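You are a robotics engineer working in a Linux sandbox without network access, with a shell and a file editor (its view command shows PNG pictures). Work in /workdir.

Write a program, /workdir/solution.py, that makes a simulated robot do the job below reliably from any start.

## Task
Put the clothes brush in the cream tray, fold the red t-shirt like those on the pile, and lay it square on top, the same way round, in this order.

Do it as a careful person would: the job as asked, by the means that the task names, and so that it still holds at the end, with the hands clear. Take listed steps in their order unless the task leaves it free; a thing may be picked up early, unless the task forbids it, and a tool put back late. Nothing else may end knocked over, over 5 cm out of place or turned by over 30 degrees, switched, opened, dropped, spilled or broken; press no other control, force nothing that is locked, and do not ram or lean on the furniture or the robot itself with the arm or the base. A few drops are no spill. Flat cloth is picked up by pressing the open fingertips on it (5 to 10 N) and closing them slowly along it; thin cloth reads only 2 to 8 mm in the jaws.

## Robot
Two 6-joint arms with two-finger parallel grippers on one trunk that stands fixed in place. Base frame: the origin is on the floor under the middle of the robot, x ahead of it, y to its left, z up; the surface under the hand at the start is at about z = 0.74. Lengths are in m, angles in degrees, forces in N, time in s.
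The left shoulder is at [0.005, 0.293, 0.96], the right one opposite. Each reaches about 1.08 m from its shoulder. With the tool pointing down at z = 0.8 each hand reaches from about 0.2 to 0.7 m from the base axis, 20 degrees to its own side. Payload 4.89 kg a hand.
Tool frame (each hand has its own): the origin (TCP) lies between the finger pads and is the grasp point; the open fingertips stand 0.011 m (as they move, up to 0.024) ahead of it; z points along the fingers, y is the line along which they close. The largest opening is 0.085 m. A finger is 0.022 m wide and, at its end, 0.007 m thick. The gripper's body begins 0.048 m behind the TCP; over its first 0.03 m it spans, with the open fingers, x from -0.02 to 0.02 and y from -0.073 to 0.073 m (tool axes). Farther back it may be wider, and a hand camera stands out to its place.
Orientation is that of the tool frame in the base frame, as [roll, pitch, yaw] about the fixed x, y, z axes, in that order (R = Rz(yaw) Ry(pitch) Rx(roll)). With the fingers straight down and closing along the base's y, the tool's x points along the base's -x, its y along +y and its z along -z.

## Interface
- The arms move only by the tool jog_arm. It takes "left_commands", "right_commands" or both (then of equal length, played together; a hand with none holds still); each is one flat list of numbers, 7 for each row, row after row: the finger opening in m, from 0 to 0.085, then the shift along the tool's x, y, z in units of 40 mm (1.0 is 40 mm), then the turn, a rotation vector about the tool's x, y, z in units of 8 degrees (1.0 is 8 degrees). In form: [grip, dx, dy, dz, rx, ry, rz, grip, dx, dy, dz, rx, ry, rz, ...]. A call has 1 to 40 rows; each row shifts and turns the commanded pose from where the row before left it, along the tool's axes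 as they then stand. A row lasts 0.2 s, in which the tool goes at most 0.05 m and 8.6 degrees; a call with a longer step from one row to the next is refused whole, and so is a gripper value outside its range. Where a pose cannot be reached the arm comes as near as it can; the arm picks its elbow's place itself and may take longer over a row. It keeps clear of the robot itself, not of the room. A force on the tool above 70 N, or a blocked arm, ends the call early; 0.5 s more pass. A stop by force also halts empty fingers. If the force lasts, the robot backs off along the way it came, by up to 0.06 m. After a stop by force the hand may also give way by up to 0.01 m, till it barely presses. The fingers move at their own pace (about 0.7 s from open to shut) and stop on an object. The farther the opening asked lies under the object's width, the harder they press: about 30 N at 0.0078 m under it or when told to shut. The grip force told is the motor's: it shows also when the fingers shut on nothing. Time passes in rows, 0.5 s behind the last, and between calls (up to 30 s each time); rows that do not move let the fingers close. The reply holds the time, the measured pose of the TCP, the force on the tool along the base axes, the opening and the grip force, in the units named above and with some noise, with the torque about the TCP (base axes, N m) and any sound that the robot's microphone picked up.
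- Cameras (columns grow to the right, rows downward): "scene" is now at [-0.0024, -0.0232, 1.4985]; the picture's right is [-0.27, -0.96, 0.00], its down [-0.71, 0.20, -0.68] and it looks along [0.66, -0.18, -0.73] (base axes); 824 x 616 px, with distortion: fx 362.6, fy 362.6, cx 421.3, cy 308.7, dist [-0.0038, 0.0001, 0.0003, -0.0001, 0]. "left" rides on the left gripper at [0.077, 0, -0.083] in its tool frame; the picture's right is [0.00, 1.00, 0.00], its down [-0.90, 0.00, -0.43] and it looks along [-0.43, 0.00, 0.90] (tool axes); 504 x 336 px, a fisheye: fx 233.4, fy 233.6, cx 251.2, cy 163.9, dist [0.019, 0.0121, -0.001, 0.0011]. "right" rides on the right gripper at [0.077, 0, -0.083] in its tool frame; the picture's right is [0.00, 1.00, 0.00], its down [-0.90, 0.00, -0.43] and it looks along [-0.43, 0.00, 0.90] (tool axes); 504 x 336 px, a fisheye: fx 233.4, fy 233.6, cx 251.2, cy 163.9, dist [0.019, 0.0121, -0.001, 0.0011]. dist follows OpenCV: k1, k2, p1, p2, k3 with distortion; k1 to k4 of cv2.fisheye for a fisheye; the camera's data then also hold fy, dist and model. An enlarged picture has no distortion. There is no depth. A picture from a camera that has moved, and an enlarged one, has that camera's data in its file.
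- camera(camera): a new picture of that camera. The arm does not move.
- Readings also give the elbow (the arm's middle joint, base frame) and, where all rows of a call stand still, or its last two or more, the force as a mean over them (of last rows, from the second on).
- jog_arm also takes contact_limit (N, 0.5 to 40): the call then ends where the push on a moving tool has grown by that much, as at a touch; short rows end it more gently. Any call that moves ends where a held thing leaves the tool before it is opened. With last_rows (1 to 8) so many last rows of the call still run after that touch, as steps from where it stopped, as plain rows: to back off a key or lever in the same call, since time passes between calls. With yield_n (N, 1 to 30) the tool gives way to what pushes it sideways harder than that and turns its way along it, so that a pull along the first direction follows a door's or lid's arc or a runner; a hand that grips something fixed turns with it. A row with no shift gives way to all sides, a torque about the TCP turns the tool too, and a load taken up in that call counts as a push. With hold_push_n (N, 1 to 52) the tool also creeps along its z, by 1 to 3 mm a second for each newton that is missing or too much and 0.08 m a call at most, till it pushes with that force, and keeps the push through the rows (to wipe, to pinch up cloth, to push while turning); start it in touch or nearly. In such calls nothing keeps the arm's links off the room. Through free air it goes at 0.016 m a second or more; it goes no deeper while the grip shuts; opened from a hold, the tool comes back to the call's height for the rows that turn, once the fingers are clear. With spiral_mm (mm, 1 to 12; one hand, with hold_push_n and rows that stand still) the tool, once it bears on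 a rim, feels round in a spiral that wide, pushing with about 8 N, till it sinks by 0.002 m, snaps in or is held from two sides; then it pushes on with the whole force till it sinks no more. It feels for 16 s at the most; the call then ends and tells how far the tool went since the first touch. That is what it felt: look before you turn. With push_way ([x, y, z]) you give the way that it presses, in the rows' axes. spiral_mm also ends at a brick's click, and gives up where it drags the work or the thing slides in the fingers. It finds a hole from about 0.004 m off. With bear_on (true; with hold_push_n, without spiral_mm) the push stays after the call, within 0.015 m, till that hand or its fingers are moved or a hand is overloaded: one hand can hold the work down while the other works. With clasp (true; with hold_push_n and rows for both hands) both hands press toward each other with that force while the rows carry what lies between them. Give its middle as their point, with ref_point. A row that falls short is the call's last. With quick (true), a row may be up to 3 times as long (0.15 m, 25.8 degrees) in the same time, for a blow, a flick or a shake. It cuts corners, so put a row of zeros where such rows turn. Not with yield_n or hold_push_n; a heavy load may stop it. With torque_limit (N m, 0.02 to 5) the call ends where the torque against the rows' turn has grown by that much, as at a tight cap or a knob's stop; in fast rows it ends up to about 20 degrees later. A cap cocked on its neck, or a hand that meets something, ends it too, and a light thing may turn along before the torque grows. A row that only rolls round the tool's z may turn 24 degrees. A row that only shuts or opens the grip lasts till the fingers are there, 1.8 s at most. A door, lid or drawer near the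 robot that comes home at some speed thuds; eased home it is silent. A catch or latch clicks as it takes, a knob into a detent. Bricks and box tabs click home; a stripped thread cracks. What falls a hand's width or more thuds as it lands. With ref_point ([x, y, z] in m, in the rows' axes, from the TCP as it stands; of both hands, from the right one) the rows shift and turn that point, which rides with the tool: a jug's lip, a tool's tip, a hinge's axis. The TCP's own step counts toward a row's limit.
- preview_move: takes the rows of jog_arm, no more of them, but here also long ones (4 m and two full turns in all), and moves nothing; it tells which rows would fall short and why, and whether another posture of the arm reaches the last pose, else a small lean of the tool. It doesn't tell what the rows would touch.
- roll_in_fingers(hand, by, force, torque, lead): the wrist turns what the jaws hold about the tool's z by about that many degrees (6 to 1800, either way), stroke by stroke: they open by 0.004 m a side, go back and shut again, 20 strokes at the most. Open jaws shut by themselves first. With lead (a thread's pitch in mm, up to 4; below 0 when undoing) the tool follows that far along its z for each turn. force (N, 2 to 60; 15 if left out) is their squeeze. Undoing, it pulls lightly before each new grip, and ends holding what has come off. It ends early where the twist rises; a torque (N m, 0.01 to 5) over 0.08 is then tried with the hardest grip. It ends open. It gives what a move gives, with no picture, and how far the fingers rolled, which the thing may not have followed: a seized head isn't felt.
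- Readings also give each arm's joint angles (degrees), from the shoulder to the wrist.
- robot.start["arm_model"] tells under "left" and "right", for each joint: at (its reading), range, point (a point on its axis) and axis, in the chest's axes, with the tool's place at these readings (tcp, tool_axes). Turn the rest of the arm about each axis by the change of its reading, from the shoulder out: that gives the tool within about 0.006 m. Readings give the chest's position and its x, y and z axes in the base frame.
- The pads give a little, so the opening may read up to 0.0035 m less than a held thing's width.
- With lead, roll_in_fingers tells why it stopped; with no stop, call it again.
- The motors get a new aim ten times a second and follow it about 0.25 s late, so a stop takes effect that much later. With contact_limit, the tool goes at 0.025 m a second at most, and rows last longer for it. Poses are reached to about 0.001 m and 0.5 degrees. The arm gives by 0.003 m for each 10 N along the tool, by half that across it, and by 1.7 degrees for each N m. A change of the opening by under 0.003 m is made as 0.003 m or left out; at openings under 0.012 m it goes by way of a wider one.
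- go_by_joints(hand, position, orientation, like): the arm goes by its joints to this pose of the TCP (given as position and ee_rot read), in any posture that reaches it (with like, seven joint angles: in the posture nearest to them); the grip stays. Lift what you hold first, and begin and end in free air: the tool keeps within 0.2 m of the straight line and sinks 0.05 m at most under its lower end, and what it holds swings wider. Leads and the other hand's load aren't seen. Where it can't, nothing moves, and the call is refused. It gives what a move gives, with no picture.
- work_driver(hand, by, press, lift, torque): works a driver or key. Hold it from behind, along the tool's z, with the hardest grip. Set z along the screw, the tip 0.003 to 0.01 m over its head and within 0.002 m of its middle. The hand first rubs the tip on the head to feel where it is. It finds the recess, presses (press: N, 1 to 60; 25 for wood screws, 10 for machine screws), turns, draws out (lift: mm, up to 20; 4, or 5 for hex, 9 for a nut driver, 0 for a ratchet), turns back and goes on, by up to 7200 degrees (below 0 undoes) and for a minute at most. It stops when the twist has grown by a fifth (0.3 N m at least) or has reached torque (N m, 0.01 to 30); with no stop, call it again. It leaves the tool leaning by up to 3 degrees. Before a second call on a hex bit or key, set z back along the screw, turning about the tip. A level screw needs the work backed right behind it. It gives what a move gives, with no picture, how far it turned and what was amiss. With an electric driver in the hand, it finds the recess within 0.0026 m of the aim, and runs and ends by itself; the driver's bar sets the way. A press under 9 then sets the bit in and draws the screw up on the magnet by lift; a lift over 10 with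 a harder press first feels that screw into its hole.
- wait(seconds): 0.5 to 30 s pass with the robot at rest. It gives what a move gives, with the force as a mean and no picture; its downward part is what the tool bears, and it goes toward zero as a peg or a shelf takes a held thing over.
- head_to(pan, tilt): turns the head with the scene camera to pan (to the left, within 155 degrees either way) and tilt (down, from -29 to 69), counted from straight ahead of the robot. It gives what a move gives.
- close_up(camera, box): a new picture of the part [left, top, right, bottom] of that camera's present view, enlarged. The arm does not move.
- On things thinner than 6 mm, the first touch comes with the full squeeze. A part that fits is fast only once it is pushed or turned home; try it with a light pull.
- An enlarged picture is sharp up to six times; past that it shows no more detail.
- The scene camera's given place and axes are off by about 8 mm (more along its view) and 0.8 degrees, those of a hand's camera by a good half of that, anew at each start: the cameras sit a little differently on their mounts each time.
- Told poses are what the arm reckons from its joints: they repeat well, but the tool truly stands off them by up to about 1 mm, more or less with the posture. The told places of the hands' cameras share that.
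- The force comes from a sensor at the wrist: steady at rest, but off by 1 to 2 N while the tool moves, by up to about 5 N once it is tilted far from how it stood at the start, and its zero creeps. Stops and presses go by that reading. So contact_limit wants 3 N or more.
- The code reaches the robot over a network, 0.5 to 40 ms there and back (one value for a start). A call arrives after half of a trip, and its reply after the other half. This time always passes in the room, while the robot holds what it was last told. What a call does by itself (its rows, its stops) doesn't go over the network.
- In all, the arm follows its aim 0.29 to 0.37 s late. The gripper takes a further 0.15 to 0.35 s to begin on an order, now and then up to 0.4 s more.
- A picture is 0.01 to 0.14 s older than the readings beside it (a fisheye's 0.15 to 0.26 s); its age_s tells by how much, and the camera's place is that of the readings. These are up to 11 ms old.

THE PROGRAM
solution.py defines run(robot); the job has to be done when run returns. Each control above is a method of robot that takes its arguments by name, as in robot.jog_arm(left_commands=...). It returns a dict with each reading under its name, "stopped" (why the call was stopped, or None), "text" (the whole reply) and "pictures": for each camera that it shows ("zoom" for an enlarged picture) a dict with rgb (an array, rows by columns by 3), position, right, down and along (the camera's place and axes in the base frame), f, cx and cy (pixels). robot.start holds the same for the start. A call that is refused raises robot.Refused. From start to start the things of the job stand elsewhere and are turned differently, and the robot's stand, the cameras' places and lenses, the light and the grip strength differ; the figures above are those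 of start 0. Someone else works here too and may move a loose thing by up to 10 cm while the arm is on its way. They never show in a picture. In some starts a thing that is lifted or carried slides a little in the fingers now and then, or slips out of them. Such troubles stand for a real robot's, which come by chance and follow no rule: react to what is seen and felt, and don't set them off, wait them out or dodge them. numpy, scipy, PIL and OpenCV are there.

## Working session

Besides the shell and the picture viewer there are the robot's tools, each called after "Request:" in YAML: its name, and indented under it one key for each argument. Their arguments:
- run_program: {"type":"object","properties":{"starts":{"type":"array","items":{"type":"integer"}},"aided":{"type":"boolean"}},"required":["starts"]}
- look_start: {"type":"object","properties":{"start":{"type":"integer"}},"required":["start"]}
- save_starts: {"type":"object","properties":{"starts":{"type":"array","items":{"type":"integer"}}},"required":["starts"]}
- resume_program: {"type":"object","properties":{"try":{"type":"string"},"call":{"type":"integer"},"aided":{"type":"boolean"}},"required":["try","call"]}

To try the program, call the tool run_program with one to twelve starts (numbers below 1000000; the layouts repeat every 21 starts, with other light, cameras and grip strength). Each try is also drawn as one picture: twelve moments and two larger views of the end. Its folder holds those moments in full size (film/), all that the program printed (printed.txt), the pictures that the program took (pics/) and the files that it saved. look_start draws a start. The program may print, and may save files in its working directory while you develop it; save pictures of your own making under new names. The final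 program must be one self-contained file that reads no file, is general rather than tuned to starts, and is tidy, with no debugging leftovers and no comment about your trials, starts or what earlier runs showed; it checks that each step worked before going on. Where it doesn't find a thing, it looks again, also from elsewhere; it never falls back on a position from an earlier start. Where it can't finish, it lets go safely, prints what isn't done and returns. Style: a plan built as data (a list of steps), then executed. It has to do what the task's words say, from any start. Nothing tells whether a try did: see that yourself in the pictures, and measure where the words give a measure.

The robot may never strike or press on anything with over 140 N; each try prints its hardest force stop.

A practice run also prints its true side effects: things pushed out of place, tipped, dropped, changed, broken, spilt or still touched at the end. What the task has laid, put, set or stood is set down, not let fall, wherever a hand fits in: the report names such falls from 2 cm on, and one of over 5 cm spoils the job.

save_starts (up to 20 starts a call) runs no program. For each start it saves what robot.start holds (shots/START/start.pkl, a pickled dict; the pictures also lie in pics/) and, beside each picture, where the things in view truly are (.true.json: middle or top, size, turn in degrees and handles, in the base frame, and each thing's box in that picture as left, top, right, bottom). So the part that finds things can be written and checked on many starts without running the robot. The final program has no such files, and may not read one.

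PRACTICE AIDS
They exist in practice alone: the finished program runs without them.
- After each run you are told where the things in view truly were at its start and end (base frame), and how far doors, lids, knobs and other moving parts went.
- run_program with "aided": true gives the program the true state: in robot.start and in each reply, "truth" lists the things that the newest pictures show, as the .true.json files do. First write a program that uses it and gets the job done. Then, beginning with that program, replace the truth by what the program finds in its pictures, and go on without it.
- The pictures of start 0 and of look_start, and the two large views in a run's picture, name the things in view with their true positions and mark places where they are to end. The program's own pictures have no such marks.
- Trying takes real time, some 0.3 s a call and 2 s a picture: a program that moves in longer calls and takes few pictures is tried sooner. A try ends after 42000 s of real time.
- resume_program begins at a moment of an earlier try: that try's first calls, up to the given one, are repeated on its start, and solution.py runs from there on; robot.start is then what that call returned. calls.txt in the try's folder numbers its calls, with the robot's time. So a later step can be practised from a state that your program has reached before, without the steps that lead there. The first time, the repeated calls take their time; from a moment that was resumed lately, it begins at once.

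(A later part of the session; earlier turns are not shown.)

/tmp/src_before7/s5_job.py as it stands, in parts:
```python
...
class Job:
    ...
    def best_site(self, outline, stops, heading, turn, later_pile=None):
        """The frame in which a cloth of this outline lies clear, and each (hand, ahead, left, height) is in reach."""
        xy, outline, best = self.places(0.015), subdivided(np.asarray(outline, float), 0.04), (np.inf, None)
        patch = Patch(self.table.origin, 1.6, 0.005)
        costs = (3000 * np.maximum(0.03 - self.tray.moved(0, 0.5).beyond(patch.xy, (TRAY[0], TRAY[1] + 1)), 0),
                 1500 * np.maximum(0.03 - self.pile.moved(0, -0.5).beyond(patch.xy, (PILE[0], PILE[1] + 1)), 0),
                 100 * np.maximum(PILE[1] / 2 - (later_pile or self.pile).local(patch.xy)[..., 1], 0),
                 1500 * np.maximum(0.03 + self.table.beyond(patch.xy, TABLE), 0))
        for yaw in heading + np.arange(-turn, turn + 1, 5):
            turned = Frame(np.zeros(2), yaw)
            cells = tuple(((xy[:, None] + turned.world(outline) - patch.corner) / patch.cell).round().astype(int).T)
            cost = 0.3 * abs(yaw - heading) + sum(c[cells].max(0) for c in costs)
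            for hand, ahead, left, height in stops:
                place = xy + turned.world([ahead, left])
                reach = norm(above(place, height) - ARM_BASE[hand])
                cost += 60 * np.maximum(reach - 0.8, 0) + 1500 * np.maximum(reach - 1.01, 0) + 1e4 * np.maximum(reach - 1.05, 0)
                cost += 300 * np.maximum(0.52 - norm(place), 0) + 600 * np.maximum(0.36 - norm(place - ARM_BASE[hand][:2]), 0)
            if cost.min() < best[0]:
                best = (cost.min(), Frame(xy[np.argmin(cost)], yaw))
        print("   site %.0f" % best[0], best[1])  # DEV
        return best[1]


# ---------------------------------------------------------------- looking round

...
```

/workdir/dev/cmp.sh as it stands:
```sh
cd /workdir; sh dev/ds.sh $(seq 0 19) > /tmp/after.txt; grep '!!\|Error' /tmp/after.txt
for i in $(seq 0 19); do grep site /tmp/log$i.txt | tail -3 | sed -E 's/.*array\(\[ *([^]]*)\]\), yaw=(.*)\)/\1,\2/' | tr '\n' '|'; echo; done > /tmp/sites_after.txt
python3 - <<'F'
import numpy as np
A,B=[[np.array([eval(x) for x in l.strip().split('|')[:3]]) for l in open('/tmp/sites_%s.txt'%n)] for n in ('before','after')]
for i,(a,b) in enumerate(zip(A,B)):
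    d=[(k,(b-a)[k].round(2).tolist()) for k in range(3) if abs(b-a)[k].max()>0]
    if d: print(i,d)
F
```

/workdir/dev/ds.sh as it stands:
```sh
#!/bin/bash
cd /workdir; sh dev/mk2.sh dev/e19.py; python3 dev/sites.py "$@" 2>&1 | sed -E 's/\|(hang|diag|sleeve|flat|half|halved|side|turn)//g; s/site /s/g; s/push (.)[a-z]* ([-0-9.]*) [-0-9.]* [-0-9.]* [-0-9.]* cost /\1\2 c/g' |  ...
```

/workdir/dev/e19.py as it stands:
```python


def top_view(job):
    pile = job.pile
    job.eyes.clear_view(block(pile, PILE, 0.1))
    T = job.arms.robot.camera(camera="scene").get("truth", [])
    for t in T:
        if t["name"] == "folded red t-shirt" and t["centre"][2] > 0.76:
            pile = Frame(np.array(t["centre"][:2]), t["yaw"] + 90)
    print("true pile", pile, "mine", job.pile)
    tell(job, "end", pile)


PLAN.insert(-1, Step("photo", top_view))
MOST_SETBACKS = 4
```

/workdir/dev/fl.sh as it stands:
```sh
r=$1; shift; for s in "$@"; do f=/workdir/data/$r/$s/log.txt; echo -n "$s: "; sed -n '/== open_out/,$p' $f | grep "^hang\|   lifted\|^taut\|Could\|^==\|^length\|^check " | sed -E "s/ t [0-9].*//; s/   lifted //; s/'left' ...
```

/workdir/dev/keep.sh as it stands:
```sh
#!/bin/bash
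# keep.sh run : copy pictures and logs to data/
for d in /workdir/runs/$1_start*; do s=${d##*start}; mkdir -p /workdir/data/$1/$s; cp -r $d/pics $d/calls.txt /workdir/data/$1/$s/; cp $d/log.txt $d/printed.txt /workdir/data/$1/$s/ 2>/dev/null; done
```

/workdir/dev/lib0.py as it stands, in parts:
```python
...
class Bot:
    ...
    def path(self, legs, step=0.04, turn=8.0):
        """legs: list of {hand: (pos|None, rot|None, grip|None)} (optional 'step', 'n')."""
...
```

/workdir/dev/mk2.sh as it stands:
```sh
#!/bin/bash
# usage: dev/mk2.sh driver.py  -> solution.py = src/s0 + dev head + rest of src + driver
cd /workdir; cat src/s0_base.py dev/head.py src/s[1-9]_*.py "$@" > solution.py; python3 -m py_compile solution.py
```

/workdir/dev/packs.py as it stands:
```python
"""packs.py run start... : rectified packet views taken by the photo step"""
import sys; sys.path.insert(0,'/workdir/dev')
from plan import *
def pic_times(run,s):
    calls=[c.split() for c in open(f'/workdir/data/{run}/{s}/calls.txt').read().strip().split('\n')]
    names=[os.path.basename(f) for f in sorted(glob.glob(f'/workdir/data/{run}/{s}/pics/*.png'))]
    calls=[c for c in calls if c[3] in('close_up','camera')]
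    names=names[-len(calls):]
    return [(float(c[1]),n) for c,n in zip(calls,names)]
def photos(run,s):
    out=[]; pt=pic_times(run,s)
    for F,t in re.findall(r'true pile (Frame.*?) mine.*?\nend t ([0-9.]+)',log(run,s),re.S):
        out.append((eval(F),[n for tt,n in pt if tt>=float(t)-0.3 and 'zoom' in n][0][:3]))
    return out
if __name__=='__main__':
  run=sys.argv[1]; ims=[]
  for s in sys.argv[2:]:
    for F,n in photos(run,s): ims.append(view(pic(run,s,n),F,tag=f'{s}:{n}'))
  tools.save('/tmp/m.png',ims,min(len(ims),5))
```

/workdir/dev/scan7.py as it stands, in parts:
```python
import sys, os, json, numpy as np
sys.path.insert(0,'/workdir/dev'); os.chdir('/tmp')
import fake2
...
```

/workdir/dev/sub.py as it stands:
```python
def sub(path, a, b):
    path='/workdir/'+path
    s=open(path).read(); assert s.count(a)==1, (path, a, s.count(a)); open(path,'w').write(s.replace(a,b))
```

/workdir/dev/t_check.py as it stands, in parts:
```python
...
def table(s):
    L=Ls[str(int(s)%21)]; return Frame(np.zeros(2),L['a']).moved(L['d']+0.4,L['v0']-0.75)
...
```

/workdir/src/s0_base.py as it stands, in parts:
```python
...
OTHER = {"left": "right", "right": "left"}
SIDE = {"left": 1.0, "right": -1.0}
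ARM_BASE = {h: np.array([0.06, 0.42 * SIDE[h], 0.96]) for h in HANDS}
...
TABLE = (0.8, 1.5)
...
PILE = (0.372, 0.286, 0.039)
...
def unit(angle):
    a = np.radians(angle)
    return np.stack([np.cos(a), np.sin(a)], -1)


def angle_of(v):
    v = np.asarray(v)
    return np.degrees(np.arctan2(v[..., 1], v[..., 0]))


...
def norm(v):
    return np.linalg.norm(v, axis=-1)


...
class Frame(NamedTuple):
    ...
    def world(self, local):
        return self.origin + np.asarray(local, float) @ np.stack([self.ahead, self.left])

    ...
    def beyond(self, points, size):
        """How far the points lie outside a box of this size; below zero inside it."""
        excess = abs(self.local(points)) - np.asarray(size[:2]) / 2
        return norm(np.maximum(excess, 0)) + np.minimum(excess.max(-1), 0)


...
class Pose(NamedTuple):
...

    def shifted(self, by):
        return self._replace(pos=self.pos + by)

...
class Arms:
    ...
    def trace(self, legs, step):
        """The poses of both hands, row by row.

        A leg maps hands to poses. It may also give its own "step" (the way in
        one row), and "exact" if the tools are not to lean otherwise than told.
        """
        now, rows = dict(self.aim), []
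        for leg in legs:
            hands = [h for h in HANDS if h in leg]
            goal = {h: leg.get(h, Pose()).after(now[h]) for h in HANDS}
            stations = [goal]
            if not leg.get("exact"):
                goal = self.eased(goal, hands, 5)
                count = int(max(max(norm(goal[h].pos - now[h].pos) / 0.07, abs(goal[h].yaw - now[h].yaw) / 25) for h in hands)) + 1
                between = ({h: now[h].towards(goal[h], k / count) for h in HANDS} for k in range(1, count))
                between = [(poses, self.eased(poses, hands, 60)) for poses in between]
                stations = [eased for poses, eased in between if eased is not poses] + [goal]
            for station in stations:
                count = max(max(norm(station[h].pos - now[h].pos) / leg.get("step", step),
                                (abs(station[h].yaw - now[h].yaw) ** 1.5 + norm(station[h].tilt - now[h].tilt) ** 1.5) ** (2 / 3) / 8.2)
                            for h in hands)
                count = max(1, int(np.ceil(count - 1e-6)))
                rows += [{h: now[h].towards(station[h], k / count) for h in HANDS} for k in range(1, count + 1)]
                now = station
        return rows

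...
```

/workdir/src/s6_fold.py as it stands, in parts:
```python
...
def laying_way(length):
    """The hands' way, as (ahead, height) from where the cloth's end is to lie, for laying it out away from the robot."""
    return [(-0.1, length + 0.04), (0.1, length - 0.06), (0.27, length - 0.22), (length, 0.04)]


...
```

View /tmp/m.png

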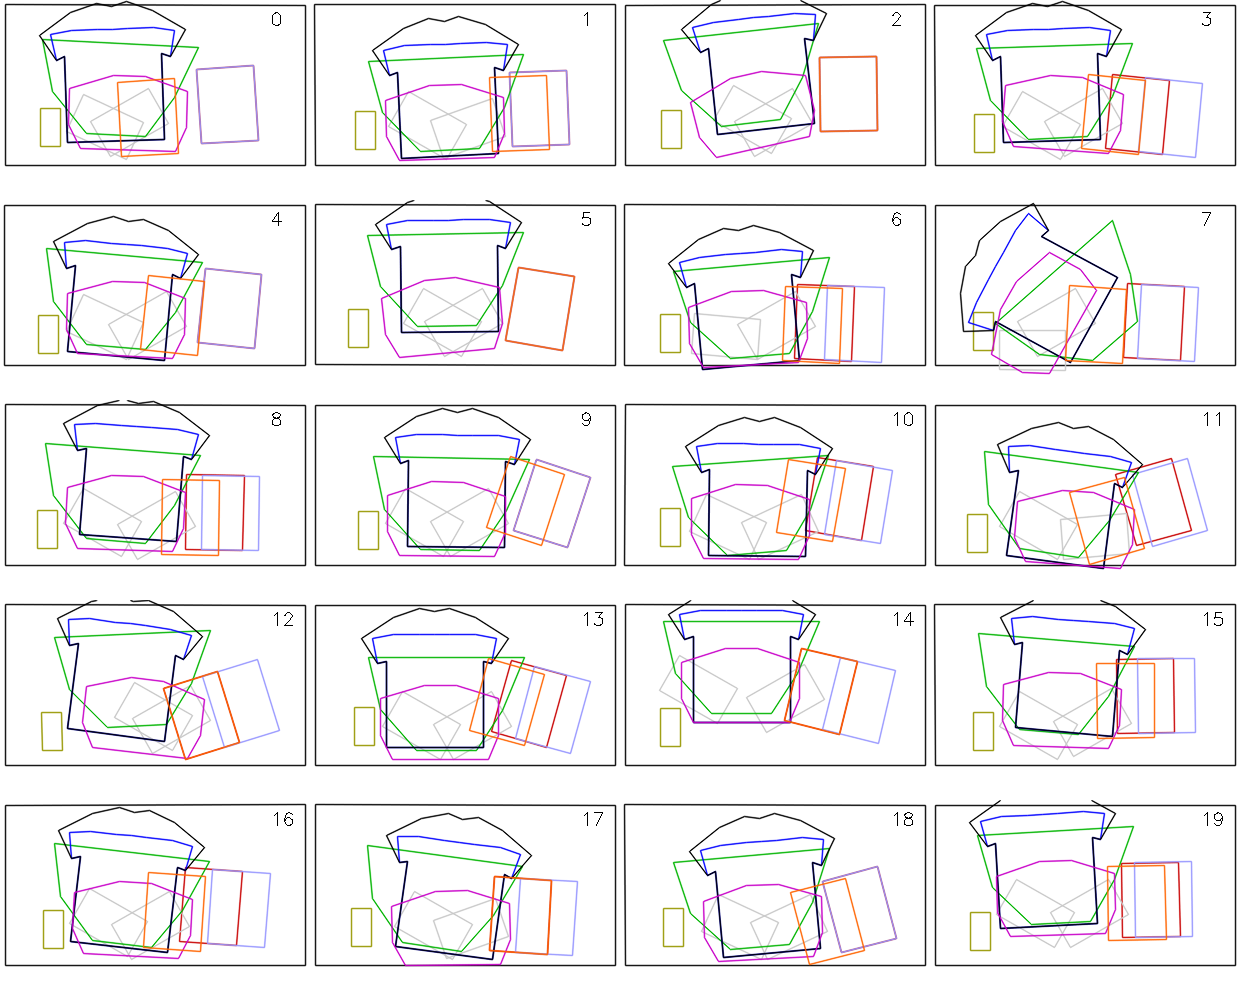

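```bash
cd /workdir && sed -n '/def best_site/,/return best/p' src/s5_job.py && sed -n '/^def lay_out/,/return site/p;/^def lay_flat/,/job.shirt = site/p' src/s6_fold.py; ls /tmp/sites_before.txt; grep '!!' /tmp/log7.txt
```

```text
    def best_site(self, outline, stops, heading, turn, later_pile=None):
        """The frame in which a cloth of this outline lies clear, and each (hand, ahead, left, height) is in reach."""
        xy, outline, best = self.places(0.015), subdivided(np.asarray(outline, float), 0.04), (np.inf, None)
        patch = Patch(self.table.origin, 1.6, 0.005)
        costs = (3000 * np.maximum(0.03 - self.tray.moved(0, 0.5).beyond(patch.xy, (TRAY[0], TRAY[1] + 1)), 0),
                 1500 * np.maximum(0.03 - self.pile.moved(0, -0.5).beyond(patch.xy, (PILE[0], PILE[1] + 1)), 0),
                 100 * np.maximum(PILE[1] / 2 - (later_pile or self.pile).local(patch.xy)[..., 1], 0),
                 1500 * np.maximum(0.03 + self.table.beyond(patch.xy, TABLE), 0))
        for yaw in heading + np.arange(-turn, turn + 1, 5):
            turned = Frame(np.zeros(2), yaw)
            cells = tuple(((xy[:, None] + turned.world(outline) - patch.corner) / patch.cell).round().astype(int).T)
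            cost = 0.3 * abs(yaw - heading) + sum(c[cells].max(0) for c in costs)
            for hand, ahead, left, height in stops:
                place = xy + turned.world([ahead, left])
                reach = norm(above(place, height) - ARM_BASE[hand])
                cost += 60 * np.maximum(reach - 0.8, 0) + 1500 * np.maximum(reach - 1.01, 0) + 1e4 * np.maximum(reach - 1.05, 0)
                for body, room, weight in ((np.zeros(2), 0.52, 300), (ARM_BASE[hand][:2], 0.36, 600), (ARM_BASE[OTHER[hand]][:2], 0.27, 1e4)):
                    cost += weight * np.maximum(room - norm(place - body), 0)
                if later_pile and not height:
                    cost += 5000 * np.maximum(0.06 - later_pile.beyond(place, PILE), 0)
            if cost.min() < best[0]:
                best = (cost.min(), Frame(xy[np.argmin(cost)], yaw))
        print("   site %.0f" % best[0], best[1])  # DEV
        return best[1]
def lay_out(job, hold, site, length):
    """Lay the hanging cloth on the site, as far out as the hands reach, and let go. Gives the line at which it ends."""
    way = laying_way(length)
    end = length
    while max(norm(site.at(end, SIDE[h] * hold.width / 2, 0.04) - ARM_BASE[h]) for h in HANDS) > 1.04 and end > 0.3:
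        end -= 0.01
    floor = PILE[2] * any(frame.beyond(pose.pos, size) < 0.03 for size, frame in job.arms.things.items() for pose in hold.at(site, end, 0).values())
    hold.lay(site, way[:-1] + [(end, floor + min(0.05 + 0.5 * (length - end), 0.1)), (end, floor + 0.04)], 0.045, 0.04)
    return site.moved(end, 0)
def lay_flat(job):
    """Hang the shirt by its sleeves and lay it flat, face up and with the hem toward the robot."""
    arms, length = job.arms, SLEEVE_SPOTS[0, 0] - 0.01
    site = job.best_site(np.clip(SHIRT, [0, -0.31], [0.56, 0.31]),
                         both_hands(0.5, [laying_way(length)[0], (0.49, 0.05)]) + both_hands(2 * SIDE_SPOT, [(HALF_LINE + 0.1, 0)]), 0, 60)
    job.pinch(job.sleeves, thickness=0.0015)
    hold = Hold(arms)
    lift = hold.at(hold.frame, 0, 0.2)
    hold.straighten_hands()
    hold.width = min(hold.width, 0.46)
    carry(arms, lift, hold.at(site, 0.1, 0.55), hold.at(site, -0.1, length + 0.07))
    hold.tauten(0.75, 3)
    tell(job, "sleeve hold")  # DEV
    lay_out(job, hold, site, length)
    job.shirt = site
/tmp/sites_before.txt
   !! arms [0.002 3.   ] t 87.99999999999999 [array([ 0.33, -0.38,  1.37]), array([ 0.49, -0.85,  1.37])]
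```

```bash
cd /workdir && cat > /tmp/ed.py <<'E'
import sys; sys.path.insert(0,'/workdir/dev')
from sub import sub
sub('src/s5_job.py','''                for body, room, weight in ((np.zeros(2), 0.52, 300), (ARM_BASE[hand][:2], 0.36, 600), (ARM_BASE[OTHER[hand]][:2], 0.27, 1e4)):
                    cost += weight * np.maximum(room - norm(place - body), 0)
                if later_pile and not height:
                    cost += 5000 * np.maximum(0.06 - later_pile.beyond(place, PILE), 0)
''','''                cost += 300 * np.maximum(0.52 - norm(place), 0) + 600 * np.maximum(0.36 - norm(place - ARM_BASE[hand][:2]), 0)
                if later_pile and not height:
                    cost += 5000 * np.maximum(0.06 - later_pile.beyond(place, PILE), 0)
                if left and height > 0.45:
                    # Drawn back with the hanging cloth, a hand has to stay on its own side of the other arm.
                    own, other = (xy + turned.world([-0.1, side]) - ARM_BASE[OTHER[hand]][:2] for side in (left, -left))
                    cost += 1e4 * np.maximum(0.2 - (own * unit(angle_of(other) + 90 * SIDE[hand])).sum(1), 0)
''')
sub('src/s6_fold.py','[laying_way(length)[0], (0.49, 0.05)]','[laying_way(length)[1], (0.49, 0.05)]')
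sub('src/s0_base.py','''                count = int(max(max(norm(goal[h].pos - now[h].pos) / 0.07, abs(goal[h].yaw - now[h].yaw) / 25) for h in hands)) + 1
''','''                count = max(now[h].steps_to(goal[h], 0.07, 20) for h in hands)
''')
sub('src/s0_base.py','''                count = max(max(norm(station[h].pos - now[h].pos) / leg.get("step", step),
                                (abs(station[h].yaw - now[h].yaw) ** 1.5 + norm(station[h].tilt - now[h].tilt) ** 1.5) ** (2 / 3) / 8.2)
                            for h in hands)
                count = max(1, int(np.ceil(count - 1e-6)))
''','''                count = max(now[h].steps_to(station[h], leg.get("step", step), 8.2) for h in hands)
''')
sub('src/s0_base.py','''    def shifted(self, by):''','''    def steps_to(self, goal, step, turn):
        angle = (abs(goal.yaw - self.yaw) ** 1.5 + norm(goal.tilt - self.tilt) ** 1.5) ** (2 / 3)
        return int(max(norm(goal.pos - self.pos) / step, angle / turn, 1) + 0.999999)

    def shifted(self, by):''')
E
python3 /tmp/ed.py; sh dev/cmp.sh; sh dev/ds.sh 7; grep '!!\|pinch' /tmp/log7.txt | cut -c1-200
```

```text
7 [(0, [-0.05, 0.04, -15.0]), (1, [-0.08, 0.31, -45.0]), (2, [0.0, 0.14, -10.0])]
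7 t 191 r-0.069 c2|s12|s170|s164|s558|s271|r0.359 c19|ov-0.19,0.14|r-0.290 c4 {}
pinch {'left': (-101, 40, 'z 0.0014', 7.1, 0.005, 0.0)} 30.2
pinch {'right': (49, 0, 'z 0.0014', 7.1, 0.005, 0.2)} 54.8
pinch {'left': (-75, 20, 'z 0.0014', 7.0, 0.005, 0.0), 'right': (0, 20, 'z 0.0014', 7.0, 0.005, 0.2)} 81.6
pinch {'left': (-95, 20, 'z 0.0014', 6.8, 0.005, 0.0), 'right': (-95, 0, 'z 0.0014', 6.8, 0.005, 0.2)} 107.2
pinch {'left': (19, 20, 'z 0.0015', 6.6, 0.005, 0.0), 'right': (19, 0, 'z 0.0015', 6.6, 0.005, 0.2)} 142.8
```

View /tmp/m.png

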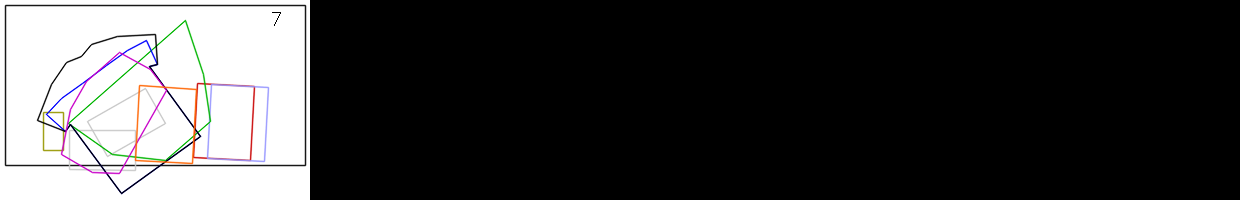

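```bash
cd /workdir && cat > /tmp/ed.py <<'E'
import sys; sys.path.insert(0,'/workdir/dev')
from sub import sub
sub('src/s5_job.py','''                 1500 * np.maximum(0.03 + self.table.beyond(patch.xy, TABLE), 0))''','''                 np.interp(self.table.beyond(patch.xy, TABLE), [-0.03, 0.015, 1], [0, 70, 1e4]))''')
E
python3 /tmp/ed.py; sh dev/cmp.sh; sh dev/ds.sh 7; grep '!!\|pinch' /tmp/log7.txt | cut -c1-200
```

```text
6 [(1, [0.01, 0.06, -5.0])]
7 [(0, [-0.05, 0.04, -15.0]), (1, [0.13, 0.4, -30.0]), (2, [0.03, 0.11, -5.0])]
7 t 97 r-0.069 c2|s12|s238|s164|s1413|s318 {}
Traceback (most recent call last):
  File "/workdir/dev/sites.py", line 41, in <module>
    G[st](job)
    ~~~~~^^^^^
  File "<string>", line 1570, in fold_in_half
  File "<string>", line 1080, in pinch
Setback: the cloth lies too near the tray to be pinched
pinch {'left': (-101, 40, 'z 0.0014', 7.1, 0.005, 0.0)} 30.2
pinch {'right': (49, 0, 'z 0.0014', 7.1, 0.005, 0.2)} 54.6
pinch {'left': (-75, 20, 'z 0.0014', 7.0, 0.005, 0.0), 'right': (0, 20, 'z 0.0014', 7.0, 0.005, 0.2)} 81.4
```

View /tmp/m.png

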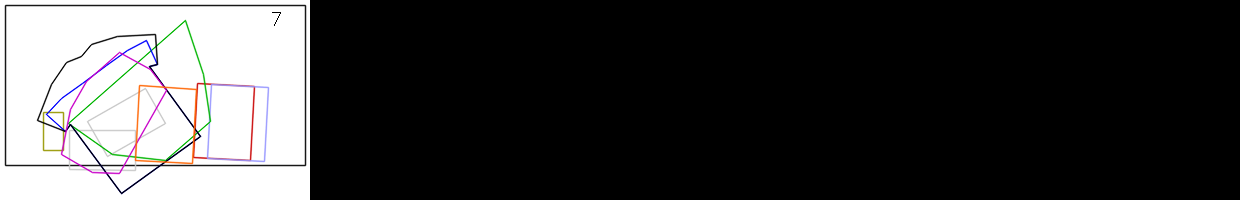

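```bash
cd /workdir && sed -i 's/np.maximum(0.2 - (own/np.maximum(0.14 - (own/' src/s5_job.py; sh dev/ds.sh 7; grep '!!\|site' /tmp/log7.txt | cut -c1-200
```

```text
7 t 98 r-0.069 c2|s12|s238|s159|s1106|s318 {}
Traceback (most recent call last):
  File "/workdir/dev/sites.py", line 41, in <module>
    G[st](job)
    ~~~~~^^^^^
  File "<string>", line 1570, in fold_in_half
  File "<string>", line 1080, in pinch
Setback: the cloth lies too near the tray to be pinched
   site 12 Frame(origin=array([ 0.641, -0.353]), yaw=-101.25)
   site 238 Frame(origin=array([ 0.555, -0.338]), yaw=48.75)
   site 159 Frame(origin=array([ 0.394, -0.635]), yaw=5)
   site 1106 Frame(origin=array([ 0.52 , -0.446]), yaw=10)
   site 318 Frame(origin=array([ 0.566, -0.507]), yaw=24.375)
```

View /tmp/m.png

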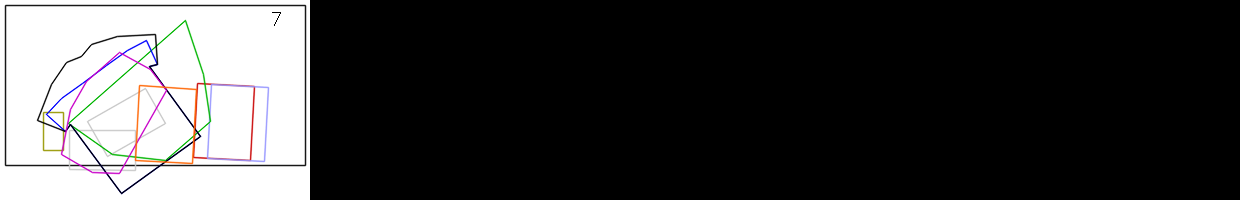

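```bash
cd /workdir && cat > /tmp/ed.py <<'E'
import sys; sys.path.insert(0,'/workdir/dev')
from sub import sub
sub('src/s5_job.py','''                    cost += 1e4 * np.maximum(0.14 - (own * unit(angle_of(other) + 90 * SIDE[hand])).sum(1), 0)''',
'''                    cost += 1e4 * np.maximum(0.2 - norm(own - np.linspace(0 * other, other, 12)).min(0), 0)''')
sub('src/s5_job.py','a hand has to stay on its own side of the other arm','a hand has to keep clear of the other arm')
E
python3 /tmp/ed.py; rm /tmp/m.png; sh dev/ds.sh 7; grep '!!\|site' /tmp/log7.txt | cut -c1-200
```

```text
7 t 198 r-0.069 c2|s12|s238|s116|s494|s318|r0.359 c19|ov-0.16,0.19|r-0.290 c4 {}
   site 12 Frame(origin=array([ 0.641, -0.353]), yaw=-101.25)
   site 238 Frame(origin=array([ 0.555, -0.338]), yaw=48.75)
   site 116 Frame(origin=array([ 0.384, -0.646]), yaw=10)
   site 494 Frame(origin=array([ 0.497, -0.586]), yaw=20)
   site 318 Frame(origin=array([ 0.566, -0.507]), yaw=24.375)
```

View /tmp/m.png

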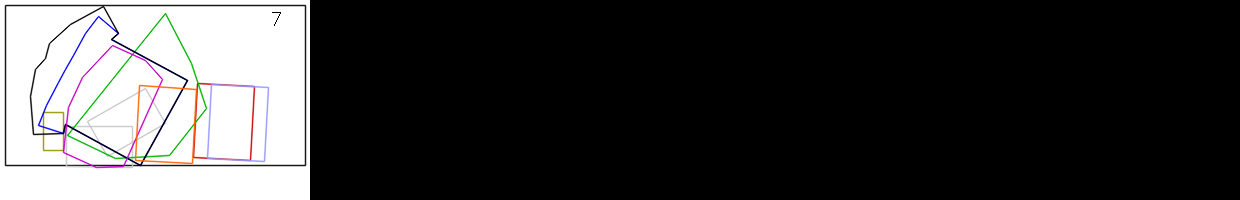

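```bash
cd /workdir && sh dev/cmp.sh; python3 dev/t_way.py $(seq 0 19) 2>&1 | grep -c '!!\|Error'; sh dev/mk2.sh dev/e19.py
```

```text
6 [(1, [0.01, 0.06, -5.0])]
7 [(0, [-0.01, 0.01, -5.0]), (1, [0.06, 0.16, -20.0]), (2, [0.03, 0.11, -5.0])]
10 [(2, [0.02, -0.02, 0.0])]
11 [(1, [-0.01, -0.03, 5.0]), (2, [0.0, -0.01, 5.0])]
18 [(1, [-0.0, -0.03, 0.0])]
0
```

Request:
run_program:
  starts: [112,133,105,116,97,99,100,101,102,103,94,92]
  aided: true

```text
start 112: the program ran to its end; ended at 466 s after 268 calls; force stops 0; side effects: none; picture: runs/038_start112/film.png
truly, at the start (base frame, m): clothes brush middle [0.319, -0.737, 0.794], turned -124.0 degrees; staff tray top [0.831, -0.143, 0.744], turned -132.0 degrees; red t-shirt middle [0.698, -0.491, 0.781], its own corners (two of the hem, then the upper outer ends) [[0.639, -0.361, 0.742], [0.712, -0.479, 0.741], [0.583, -0.48, 0.743], [0.71, -0.387, 0.741]], the middle of its top edge [0.786, -0.601, 0.749], 13% lying open; folded red t-shirt middle [0.3, -0.812, 0.769], turned -135.0 degrees; folded red t-shirt middle [0.304, -0.833, 0.749], turned -138.0 degrees
truly, at the end (base frame, m): clothes brush middle [0.842, -0.136, 0.759], turned -130.0 degrees; staff tray top [0.833, -0.141, 0.744], turned -131.0 degrees; red t-shirt middle [0.635, -0.332, 0.775], its own corners (two of the hem, then the upper outer ends) [[0.678, -0.412, 0.743], [0.753, -0.246, 0.747], [0.585, -0.268, 0.741], [0.602, -0.385, 0.754]], the middle of its top edge [0.612, -0.294, 0.797], 12% lying open; cream tray middle [0.833, -0.141, 0.751], turned -131.0 degrees
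SETBACK lay_flat a move with the shirt was cut short (stopped in row 6 (left hand): the arm was blocked (arm near the other arm); the commanded pose is now the measured one)
SETBACK open_out the fingers do not get hold of the cloth
SETBACK open_out a sleeve lies under other cloth
SETBACK open_out a move with the shirt was cut short (out of reach)

start 133: the program ran to its end; ended at 518 s after 283 calls; force stops 0; side effects: none; picture: runs/038_start133/film.png
truly, at the start (base frame, m): clothes brush middle [0.319, -0.737, 0.794], turned -124.0 degrees; staff tray top [0.831, -0.143, 0.744], turned -132.0 degrees; red t-shirt middle [0.698, -0.491, 0.781], its own corners (two of the hem, then the upper outer ends) [[0.639, -0.361, 0.742], [0.712, -0.479, 0.741], [0.583, -0.48, 0.743], [0.71, -0.387, 0.741]], the middle of its top edge [0.786, -0.601, 0.749], 13% lying open; folded red t-shirt middle [0.3, -0.812, 0.769], turned -135.0 degrees; folded red t-shirt middle [0.304, -0.833, 0.749], turned -138.0 degrees
truly, at the end (base frame, m): clothes brush middle [0.835, -0.145, 0.759], turned -130.0 degrees; staff tray top [0.831, -0.143, 0.744], turned -132.0 degrees; red t-shirt middle [0.647, -0.31, 0.777], its own corners (two of the hem, then the upper outer ends) [[0.712, -0.335, 0.742], [0.564, -0.175, 0.716], [0.68, -0.359, 0.743], [0.632, -0.247, 0.79]], the middle of its top edge [0.609, -0.372, 0.785], 13% lying open; cream tray middle [0.831, -0.143, 0.751], turned -132.0 degrees
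SETBACK check_halved the halved shirt is askew, or not as long as those on the pile
SETBACK lay_flat the cloth lies too near the tray to be pinched
SETBACK lay_flat a move with the shirt was cut short (stopped in row 7 (left hand): the arm was blocked (arm near the other arm); the commanded pose is now the measured one)
SETBACK open_out the fingers do not get hold of the cloth

start 105: the program ran to its end; ended at 642 s after 356 calls; force stops 0; side effects: none; picture: runs/038_start105/film.png
truly, at the start (base frame, m): clothes brush middle [0.693, -0.649, 0.794], turned -73.0 degrees; staff tray top [0.581, 0.167, 0.744], turned -88.0 degrees; red t-shirt middle [0.716, -0.3, 0.781], its own corners (two of the hem, then the upper outer ends) [[0.573, -0.295, 0.742], [0.711, -0.282, 0.741], [0.653, -0.398, 0.743], [0.628, -0.243, 0.741]], the middle of its top edge [0.853, -0.272, 0.749], 13% lying open; cream tray middle [0.581, 0.167, 0.751], turned -88.0 degrees
truly, at the end (base frame, m): clothes brush middle [0.584, 0.167, 0.759], turned -87.0 degrees; staff tray top [0.581, 0.167, 0.744], turned -88.0 degrees; red t-shirt middle [0.71, -0.697, 0.79], its own corners (two of the hem, then the upper outer ends) [[0.845, -0.62, 0.781], [0.831, -0.748, 0.783], [0.747, -0.671, 0.78], [0.784, -0.684, 0.78]], the middle of its top edge [0.897, -0.656, 0.781], 31% lying open; cream tray middle [0.581, 0.167, 0.751], turned -88.0 degrees
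SETBACK check_fold the shirt does not lie square on the pile

start 116: the program ran to its end; ended at 322 s after 194 calls; force stops 0; side effects: none; picture: runs/038_start116/film.png
truly, at the start (base frame, m): clothes brush middle [0.849, -0.331, 0.794], turned -56.0 degrees; staff tray top [0.643, 0.474, 0.744], turned -84.0 degrees; red t-shirt middle [0.786, 0.006, 0.781], its own corners (two of the hem, then the upper outer ends) [[0.649, 0.046, 0.742], [0.786, 0.024, 0.741], [0.702, -0.074, 0.743], [0.714, 0.083, 0.741]], the middle of its top edge [0.926, 0.0, 0.749], 13% lying open; cream tray middle [0.643, 0.474, 0.751], turned -84.0 degrees
truly, at the end (base frame, m): clothes brush middle [0.655, 0.48, 0.759], turned -83.0 degrees; staff tray top [0.643, 0.474, 0.744], turned -84.0 degrees; red t-shirt middle [0.892, -0.368, 0.79], its own corners (two of the hem, then the upper outer ends) [[1.003, -0.255, 0.791], [1.007, -0.386, 0.783], [0.937, -0.318, 0.78], [0.954, -0.344, 0.784]], the middle of its top edge [1.077, -0.318, 0.781], 31% lying open; folded red t-shirt middle [0.913, -0.371, 0.769], turned -74.0 degrees; folded red t-shirt middle [0.937, -0.361, 0.749], turned -76.0 degrees; cream tray middle [0.643, 0.474, 0.751], turned -84.0 degrees

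start 97: the program ran to its end; ended at 730 s after 425 calls; force stops 0; side effects: none; picture: runs/038_start97/film.png
truly, at the start (base frame, m): clothes brush middle [0.743, -0.393, 0.794], turned -95.0 degrees; staff tray top [0.651, 0.353, 0.744], turned -91.0 degrees; red t-shirt middle [0.703, -0.018, 0.781], its own corners (two of the hem, then the upper outer ends) [[0.576, 0.047, 0.742], [0.706, 0.001, 0.741], [0.606, -0.08, 0.743], [0.647, 0.071, 0.741]], the middle of its top edge [0.84, -0.049, 0.749], 13% lying open; cream tray middle [0.651, 0.353, 0.751], turned -91.0 degrees
truly, at the end (base frame, m): clothes brush middle [0.658, 0.356, 0.759], turned -90.0 degrees; staff tray top [0.651, 0.353, 0.744], turned -91.0 degrees; red t-shirt middle [0.939, -0.087, 0.752], its own corners (two of the hem, then the upper outer ends) [[0.99, 0.22, 0.784], [0.816, 0.184, 0.748], [0.761, -0.233, 0.743], [0.802, -0.175, 0.749]], the middle of its top edge [0.979, -0.39, 0.77], 42% lying open; cream tray middle [0.651, 0.353, 0.751], turned -91.0 degrees
SETBACK check_fold the folded shirt is not smooth
SETBACK open_out a sleeve lies under other cloth
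SETBACK lay_flat the shirt does not lie flat
SETBACK open_out a sleeve lies under other cloth

start 99: the program ran to its end; ended at 319 s after 186 calls; force stops 0; side effects: none; picture: runs/038_start99/film.png
truly, at the start (base frame, m): clothes brush middle [0.709, -0.317, 0.794], turned -74.0 degrees; staff tray top [0.512, 0.415, 0.744], turned -85.0 degrees; red t-shirt middle [0.605, 0.022, 0.781], its own corners (two of the hem, then the upper outer ends) [[0.462, 0.005, 0.742], [0.597, 0.039, 0.741], [0.558, -0.084, 0.743], [0.509, 0.065, 0.741]], the middle of its top edge [0.736, 0.072, 0.749], 13% lying open; folded red t-shirt middle [0.755, -0.38, 0.769], turned -85.0 degrees; folded red t-shirt middle [0.773, -0.386, 0.749], turned -88.0 degrees; cream tray middle [0.512, 0.415, 0.751], turned -85.0 degrees
truly, at the end (base frame, m): clothes brush middle [0.531, 0.42, 0.759], turned -85.0 degrees; staff tray top [0.512, 0.415, 0.744], turned -85.0 degrees; red t-shirt middle [0.736, -0.373, 0.793], its own corners (two of the hem, then the upper outer ends) [[0.869, -0.314, 0.781], [0.847, -0.408, 0.789], [0.777, -0.314, 0.78], [0.813, -0.358, 0.785]], the middle of its top edge [0.925, -0.342, 0.781], 31% lying open; folded red t-shirt middle [0.756, -0.373, 0.769], turned -81.0 degrees; folded red t-shirt middle [0.773, -0.365, 0.749], turned -84.0 degrees

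start 100: the program ran to its end; ended at 332 s after 186 calls; force stops 0; side effects: none; picture: runs/038_start100/film.png
truly, at the start (base frame, m): clothes brush middle [0.748, -0.393, 0.794], turned -77.0 degrees; staff tray top [0.592, 0.309, 0.744], turned -84.0 degrees; red t-shirt middle [0.714, -0.145, 0.781], its own corners (two of the hem, then the upper outer ends) [[0.589, -0.075, 0.742], [0.718, -0.127, 0.741], [0.615, -0.204, 0.743], [0.662, -0.054, 0.741]], the middle of its top edge [0.85, -0.181, 0.749], 13% lying open; folded red t-shirt middle [0.791, -0.458, 0.769], turned -87.0 degrees; folded red t-shirt middle [0.809, -0.469, 0.749], turned -90.0 degrees; cream tray middle [0.592, 0.309, 0.751], turned -84.0 degrees
truly, at the end (base frame, m): clothes brush middle [0.596, 0.311, 0.759], turned -84.0 degrees; staff tray top [0.592, 0.309, 0.744], turned -84.0 degrees; red t-shirt middle [0.772, -0.445, 0.79], its own corners (two of the hem, then the upper outer ends) [[0.9, -0.376, 0.787], [0.882, -0.486, 0.79], [0.832, -0.411, 0.78], [0.827, -0.418, 0.794]], the middle of its top edge [0.963, -0.418, 0.781], 32% lying open; cream tray middle [0.592, 0.309, 0.751], turned -84.0 degrees; folded red t-shirt middle [0.787, -0.451, 0.769], turned -86.0 degrees; folded red t-shirt middle [0.806, -0.441, 0.749], turned -87.0 degrees

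start 101: the program ran to its end; ended at 500 s after 277 calls; force stops 0; side effects: none; picture: runs/038_start101/film.png
truly, at the start (base frame, m): clothes brush middle [0.733, -0.137, 0.794], turned -75.0 degrees; staff tray top [0.608, 0.577, 0.744], turned -83.0 degrees; red t-shirt middle [0.825, 0.163, 0.781], its own corners (two of the hem, then the upper outer ends) [[0.682, 0.158, 0.742], [0.819, 0.181, 0.741], [0.77, 0.061, 0.743], [0.733, 0.214, 0.741]], the middle of its top edge [0.96, 0.202, 0.749], 13% lying open; cream tray middle [0.608, 0.577, 0.751], turned -83.0 degrees; folded red t-shirt middle [0.779, -0.2, 0.769], turned -85.0 degrees; folded red t-shirt middle [0.797, -0.209, 0.749], turned -88.0 degrees
truly, at the end (base frame, m): clothes brush middle [0.609, 0.58, 0.759], turned -82.0 degrees; staff tray top [0.608, 0.577, 0.744], turned -83.0 degrees; red t-shirt middle [1.001, 0.184, 0.751], its own corners (two of the hem, then the upper outer ends) [[1.013, 0.604, 0.743], [0.809, 0.286, 0.742], [1.037, -0.146, 0.754], [0.795, 0.201, 0.741]], the middle of its top edge [1.054, -0.046, 0.772], 38% lying open; folded red t-shirt middle [0.775, -0.194, 0.769], turned -84.0 degrees; folded red t-shirt middle [0.792, -0.196, 0.749], turned -86.0 degrees
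SETBACK lay_flat the left hand has lost the shirt
SETBACK open_out the shirt does not lie open enough to tell its sleeves
SETBACK open_out the shirt does not lie open enough to tell its sleeves
SETBACK open_out the shirt does not lie open enough to tell its sleeves

start 102: the program ran to its end; ended at 275 s after 163 calls; force stops 0; side effects: none; picture: runs/038_start102/film.png
truly, at the start (base frame, m): clothes brush middle [0.675, -0.393, 0.794], turned -70.0 degrees; staff tray top [0.726, 0.48, 0.744], turned -96.0 degrees; red t-shirt middle [0.8, -0.007, 0.781], its own corners (two of the hem, then the upper outer ends) [[0.682, 0.073, 0.742], [0.806, 0.011, 0.741], [0.696, -0.057, 0.743], [0.756, 0.088, 0.741]], the middle of its top edge [0.933, -0.055, 0.749], 13% lying open; folded red t-shirt middle [0.725, -0.452, 0.769], turned -81.0 degrees; folded red t-shirt middle [0.741, -0.455, 0.749], turned -83.0 degrees; cream tray middle [0.726, 0.48, 0.751], turned -96.0 degrees
truly, at the end (base frame, m): clothes brush middle [0.735, 0.484, 0.759], turned -97.0 degrees; staff tray top [0.726, 0.48, 0.744], turned -96.0 degrees; red t-shirt middle [0.708, -0.44, 0.79], its own corners (two of the hem, then the upper outer ends) [[0.826, -0.339, 0.787], [0.831, -0.448, 0.792], [0.749, -0.383, 0.78], [0.762, -0.417, 0.787]], the middle of its top edge [0.9, -0.402, 0.781], 31% lying open

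start 103: the program ran to its end; ended at 293 s after 170 calls; force stops 0; side effects: none; picture: runs/038_start103/film.png
truly, at the start (base frame, m): clothes brush middle [0.57, -0.381, 0.794], turned -82.0 degrees; staff tray top [0.502, 0.41, 0.744], turned -94.0 degrees; red t-shirt middle [0.559, 0.029, 0.781], its own corners (two of the hem, then the upper outer ends) [[0.417, 0.024, 0.742], [0.553, 0.047, 0.741], [0.505, -0.073, 0.743], [0.467, 0.08, 0.741]], the middle of its top edge [0.694, 0.069, 0.749], 13% lying open; cream tray middle [0.502, 0.41, 0.751], turned -94.0 degrees; folded red t-shirt middle [0.608, -0.449, 0.769], turned -93.0 degrees; folded red t-shirt middle [0.625, -0.458, 0.749], turned -95.0 degrees
truly, at the end (base frame, m): clothes brush middle [0.512, 0.413, 0.759], turned -93.0 degrees; staff tray top [0.502, 0.41, 0.744], turned -94.0 degrees; red t-shirt middle [0.591, -0.432, 0.79], its own corners (two of the hem, then the upper outer ends) [[0.718, -0.356, 0.785], [0.695, -0.449, 0.783], [0.67, -0.383, 0.781], [0.639, -0.428, 0.784]], the middle of its top edge [0.788, -0.422, 0.781], 32% lying open; folded red t-shirt middle [0.606, -0.442, 0.769], turned -89.0 degrees; folded red t-shirt middle [0.622, -0.44, 0.749], turned -92.0 degrees

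start 94: the program ran to its end; ended at 291 s after 174 calls; force stops 0; side effects: none; picture: runs/038_start94/film.png
truly, at the start (base frame, m): clothes brush middle [0.804, -0.356, 0.794], turned -88.0 degrees; staff tray top [0.676, 0.414, 0.744], turned -90.0 degrees; red t-shirt middle [0.862, -0.019, 0.781], its own corners (two of the hem, then the upper outer ends) [[0.725, 0.019, 0.742], [0.862, -0.001, 0.741], [0.779, -0.1, 0.743], [0.79, 0.057, 0.741]], the middle of its top edge [1.003, -0.023, 0.749], 13% lying open; cream tray middle [0.676, 0.414, 0.751], turned -90.0 degrees; folded red t-shirt middle [0.833, -0.428, 0.769], turned -99.0 degrees; folded red t-shirt middle [0.848, -0.439, 0.749], turned -101.0 degrees
truly, at the end (base frame, m): clothes brush middle [0.677, 0.418, 0.759], turned -89.0 degrees; staff tray top [0.676, 0.414, 0.744], turned -90.0 degrees; red t-shirt middle [0.815, -0.416, 0.79], its own corners (two of the hem, then the upper outer ends) [[0.95, -0.357, 0.79], [0.92, -0.47, 0.784], [0.891, -0.387, 0.785], [0.864, -0.396, 0.784]], the middle of its top edge [1.014, -0.423, 0.781], 32% lying open; cream tray middle [0.676, 0.414, 0.751], turned -90.0 degrees; folded red t-shirt middle [0.83, -0.425, 0.769], turned -95.0 degrees; folded red t-shirt middle [0.847, -0.432, 0.749], turned -97.0 degrees

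start 92: the program ran to its end; ended at 269 s after 158 calls; force stops 0; side effects: none; picture: runs/038_start92/film.png
truly, at the start (base frame, m): clothes brush middle [0.658, -0.372, 0.794], turned -76.0 degrees; staff tray top [0.553, 0.391, 0.744], turned -86.0 degrees; red t-shirt middle [0.704, 0.03, 0.781], its own corners (two of the hem, then the upper outer ends) [[0.578, 0.097, 0.742], [0.707, 0.048, 0.741], [0.606, -0.031, 0.743], [0.649, 0.12, 0.741]], the middle of its top edge [0.841, -0.003, 0.749], 13% lying open; folded red t-shirt middle [0.702, -0.436, 0.769], turned -87.0 degrees; folded red t-shirt middle [0.72, -0.444, 0.749], turned -89.0 degrees; cream tray middle [0.553, 0.391, 0.751], turned -86.0 degrees
truly, at the end (base frame, m): clothes brush middle [0.553, 0.394, 0.759], turned -85.0 degrees; staff tray top [0.553, 0.391, 0.744], turned -86.0 degrees; red t-shirt middle [0.679, -0.421, 0.79], its own corners (two of the hem, then the upper outer ends) [[0.808, -0.338, 0.786], [0.786, -0.45, 0.789], [0.732, -0.371, 0.781], [0.742, -0.403, 0.784]], the middle of its top edge [0.875, -0.403, 0.781], 32% lying open; folded red t-shirt middle [0.701, -0.428, 0.769], turned -84.0 degrees; folded red t-shirt middle [0.717, -0.422, 0.749], turned -86.0 degrees
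```

```bash
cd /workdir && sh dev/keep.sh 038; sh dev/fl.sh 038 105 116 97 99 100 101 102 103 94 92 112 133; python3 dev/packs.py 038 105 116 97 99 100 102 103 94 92
```

```text
105: OO h.536 L43 h.684 R52 h.672 L43 h.720 R35 w.740 LF L41, R35 w.493 FI L35, R35 w.476 CH length 0.368 CB DP FO L81, R64 w.270 PD TV CF check [-0.034  0.034] turn -9.2 overh.00000 p.000000 FAIL MR OO R35 h.488 L64 h.580 R43 h.764 L32 w.753 LF L41, R35 w.489 FI L35, R35 w.471 CH length 0.368 CB DP FO L64, R64 w.271 PD TV CF check [-0.036  0.024] turn -16.2 overh.00000 p.000000 PP 
     neck [.16,.044,.041] top .813 [[.152,.151],[-.198,.14],[-.183,-.152],[.131,-.148]]
     neck [.168,.013,.041] top .814 [[.154,.159],[-.182,.145],[-.193,-.142],[.137,-.134]]
116: OO h.508 L44 h.760 R24 w.773 LF L48, R33 w.509 FI L4, R33 w.473 CH length 0.367 CB DP FO L55, R64 w.272 PD TV CF check [-0.028  0.008] turn 0.3 overh.00000 p.000000 PP 
     neck [.172,.009,.041] top .815 [[.162,.151],[-.178,.147],[-.186,-.133],[.147,-.147]]
97: OO h.484 L45 h.760 R27 w.764 LF L35, R35 w.498 FI L45, R4 w.468 CH length 0.357 CB DP FO L65, R6 w.283 PD TV CF check [-0.028  0.002] turn 2.8 overh.00000 p.000084 FAIL MR OO R32 h.584 L47 h.704 R47 h.672 L45 h.664 R55 w.661 FAIL OO R35 h.652 L4 h.704 R92 h.620 L45 h.580 R45 w.606 LF L35, R27 w.678 FAIL OO R4 h.680 L45 h.636 R4 h.688 L8 h.668 R4 w.688 FAIL PP 
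     neck [.176,.01,.041] top .814 [[-.175,.146],[-.172,-.143],[.152,-.147],[.151,.151]]
99: OO h.508 L41 h.672 R64 h.688 L43 h.684 R41 w.677 LF L6, R41 w.493 FI L36, R36 w.476 CH length 0.355 CB DP FO L48, R48 w.282 PD TV CF check [-0.017 -0.001] turn -0.5 overh.00000 p.000000 PP 
     neck [.171,.004,.041] top .825 [[.162,.145],[-.164,.147],[-.174,-.129],[.151,-.138]]
100: OO h.460 L44 h.732 R61 h.696 L53 h.720 R48 w.750 LF L4, R4 w.496 FI L36, R32 w.473 CH length 0.369 CB DP FO L63, R63 w.272 PD TV CF check [-0.018  0.014] turn -2.9 overh.00000 p.000000 PP 
     neck [.178,.019,.041] top .81 [[-.18,.15],[-.184,-.14],[.154,-.147],[.167,.149]]
101: OO h.496 L45 h.708 R32 h.756 L38 w.735 LF L13, R35 w.551 FAIL OO h.760 L38 h.728 R51 w.730 FAIL OO R38 h.700 L67 h.660 R48 h.668 L61 h.736 R51 w.747 FAIL OO R32 h.708 L38 h.748 R38 w.732 FAIL PP 
102: OO h.484 L44 h.756 R36 w.771 LF L36, R4 w.492 FI L36, R4 w.477 CH length 0.371 CB DP FO L4, R64 w.267 PD TV CF check [-0.033  0.005] turn 8.5 overh.00000 p.000000 PP 
     neck [.174,.006,.041] top .818 [[.147,.159],[-.184,.14],[-.184,-.133],[.149,-.13]]
103: OO h.504 L44 h.708 R22 h.756 L41 w.749 LF L41, R37 w.497 FI L41, R41 w.471 CH length 0.371 CB DP FO L48, R63 w.271 PD TV CF check [-0.014  0.006] turn 4.4 overh.00000 p.000000 PP 
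     neck [.183,.017,.041] top .818 [[.16,.156],[-.182,.147],[-.172,-.132],[.168,-.14]]
94: OO h.492 L39 h.748 R32 w.738 LF L28, R44 w.507 FI L37, R39 w.467 CH length 0.370 CB DP FO L53, R6 w.276 PD TV CF check [-0.018  0.006] turn -4.4 overh.00000 p.000000 PP 
     neck [.183,.02,.041] top .812 [[-.176,.147],[-.175,-.145],[.16,-.141],[.158,.151]]
92: OO h.488 L36 h.764 R31 w.764 LF L36, R36 w.494 FI L36, R36 w.467 CH length 0.370 CB DP FO L52, R68 w.271 PD TV CF check [-0.028  0.006] turn 6.6 overh.00000 p.000000 PP 
     neck [.176,.01,.041] top .812 [[.151,.162],[-.181,.148],[-.178,-.14],[.158,-.135]]
112: OO h.500 L4 h.748 R4 w.774 LF L33, R36 w.514 FAIL OO h.768 R0.0 R0.0 R0.0 FAIL OO h.808 R33 h.752 L36 w.729 FAIL OO R53 h.660 L53 h.484 R92 h.516 L36 h.656 R5 FAIL PP 
133: OO h.492 L35 h.732 R32 w.735 LF L65, R35 w.440 FI L35, R35 w.477 CH length 0.315 FAIL OO R65 h.588 L47 h.736 R47 w.763 LF FAIL OO R35 h.600 L47 h.784 R4 w.740 LF L32, R35 w.511 FAIL OO h.672 R0.0 R0.0 R0.0 FAIL PP 
```

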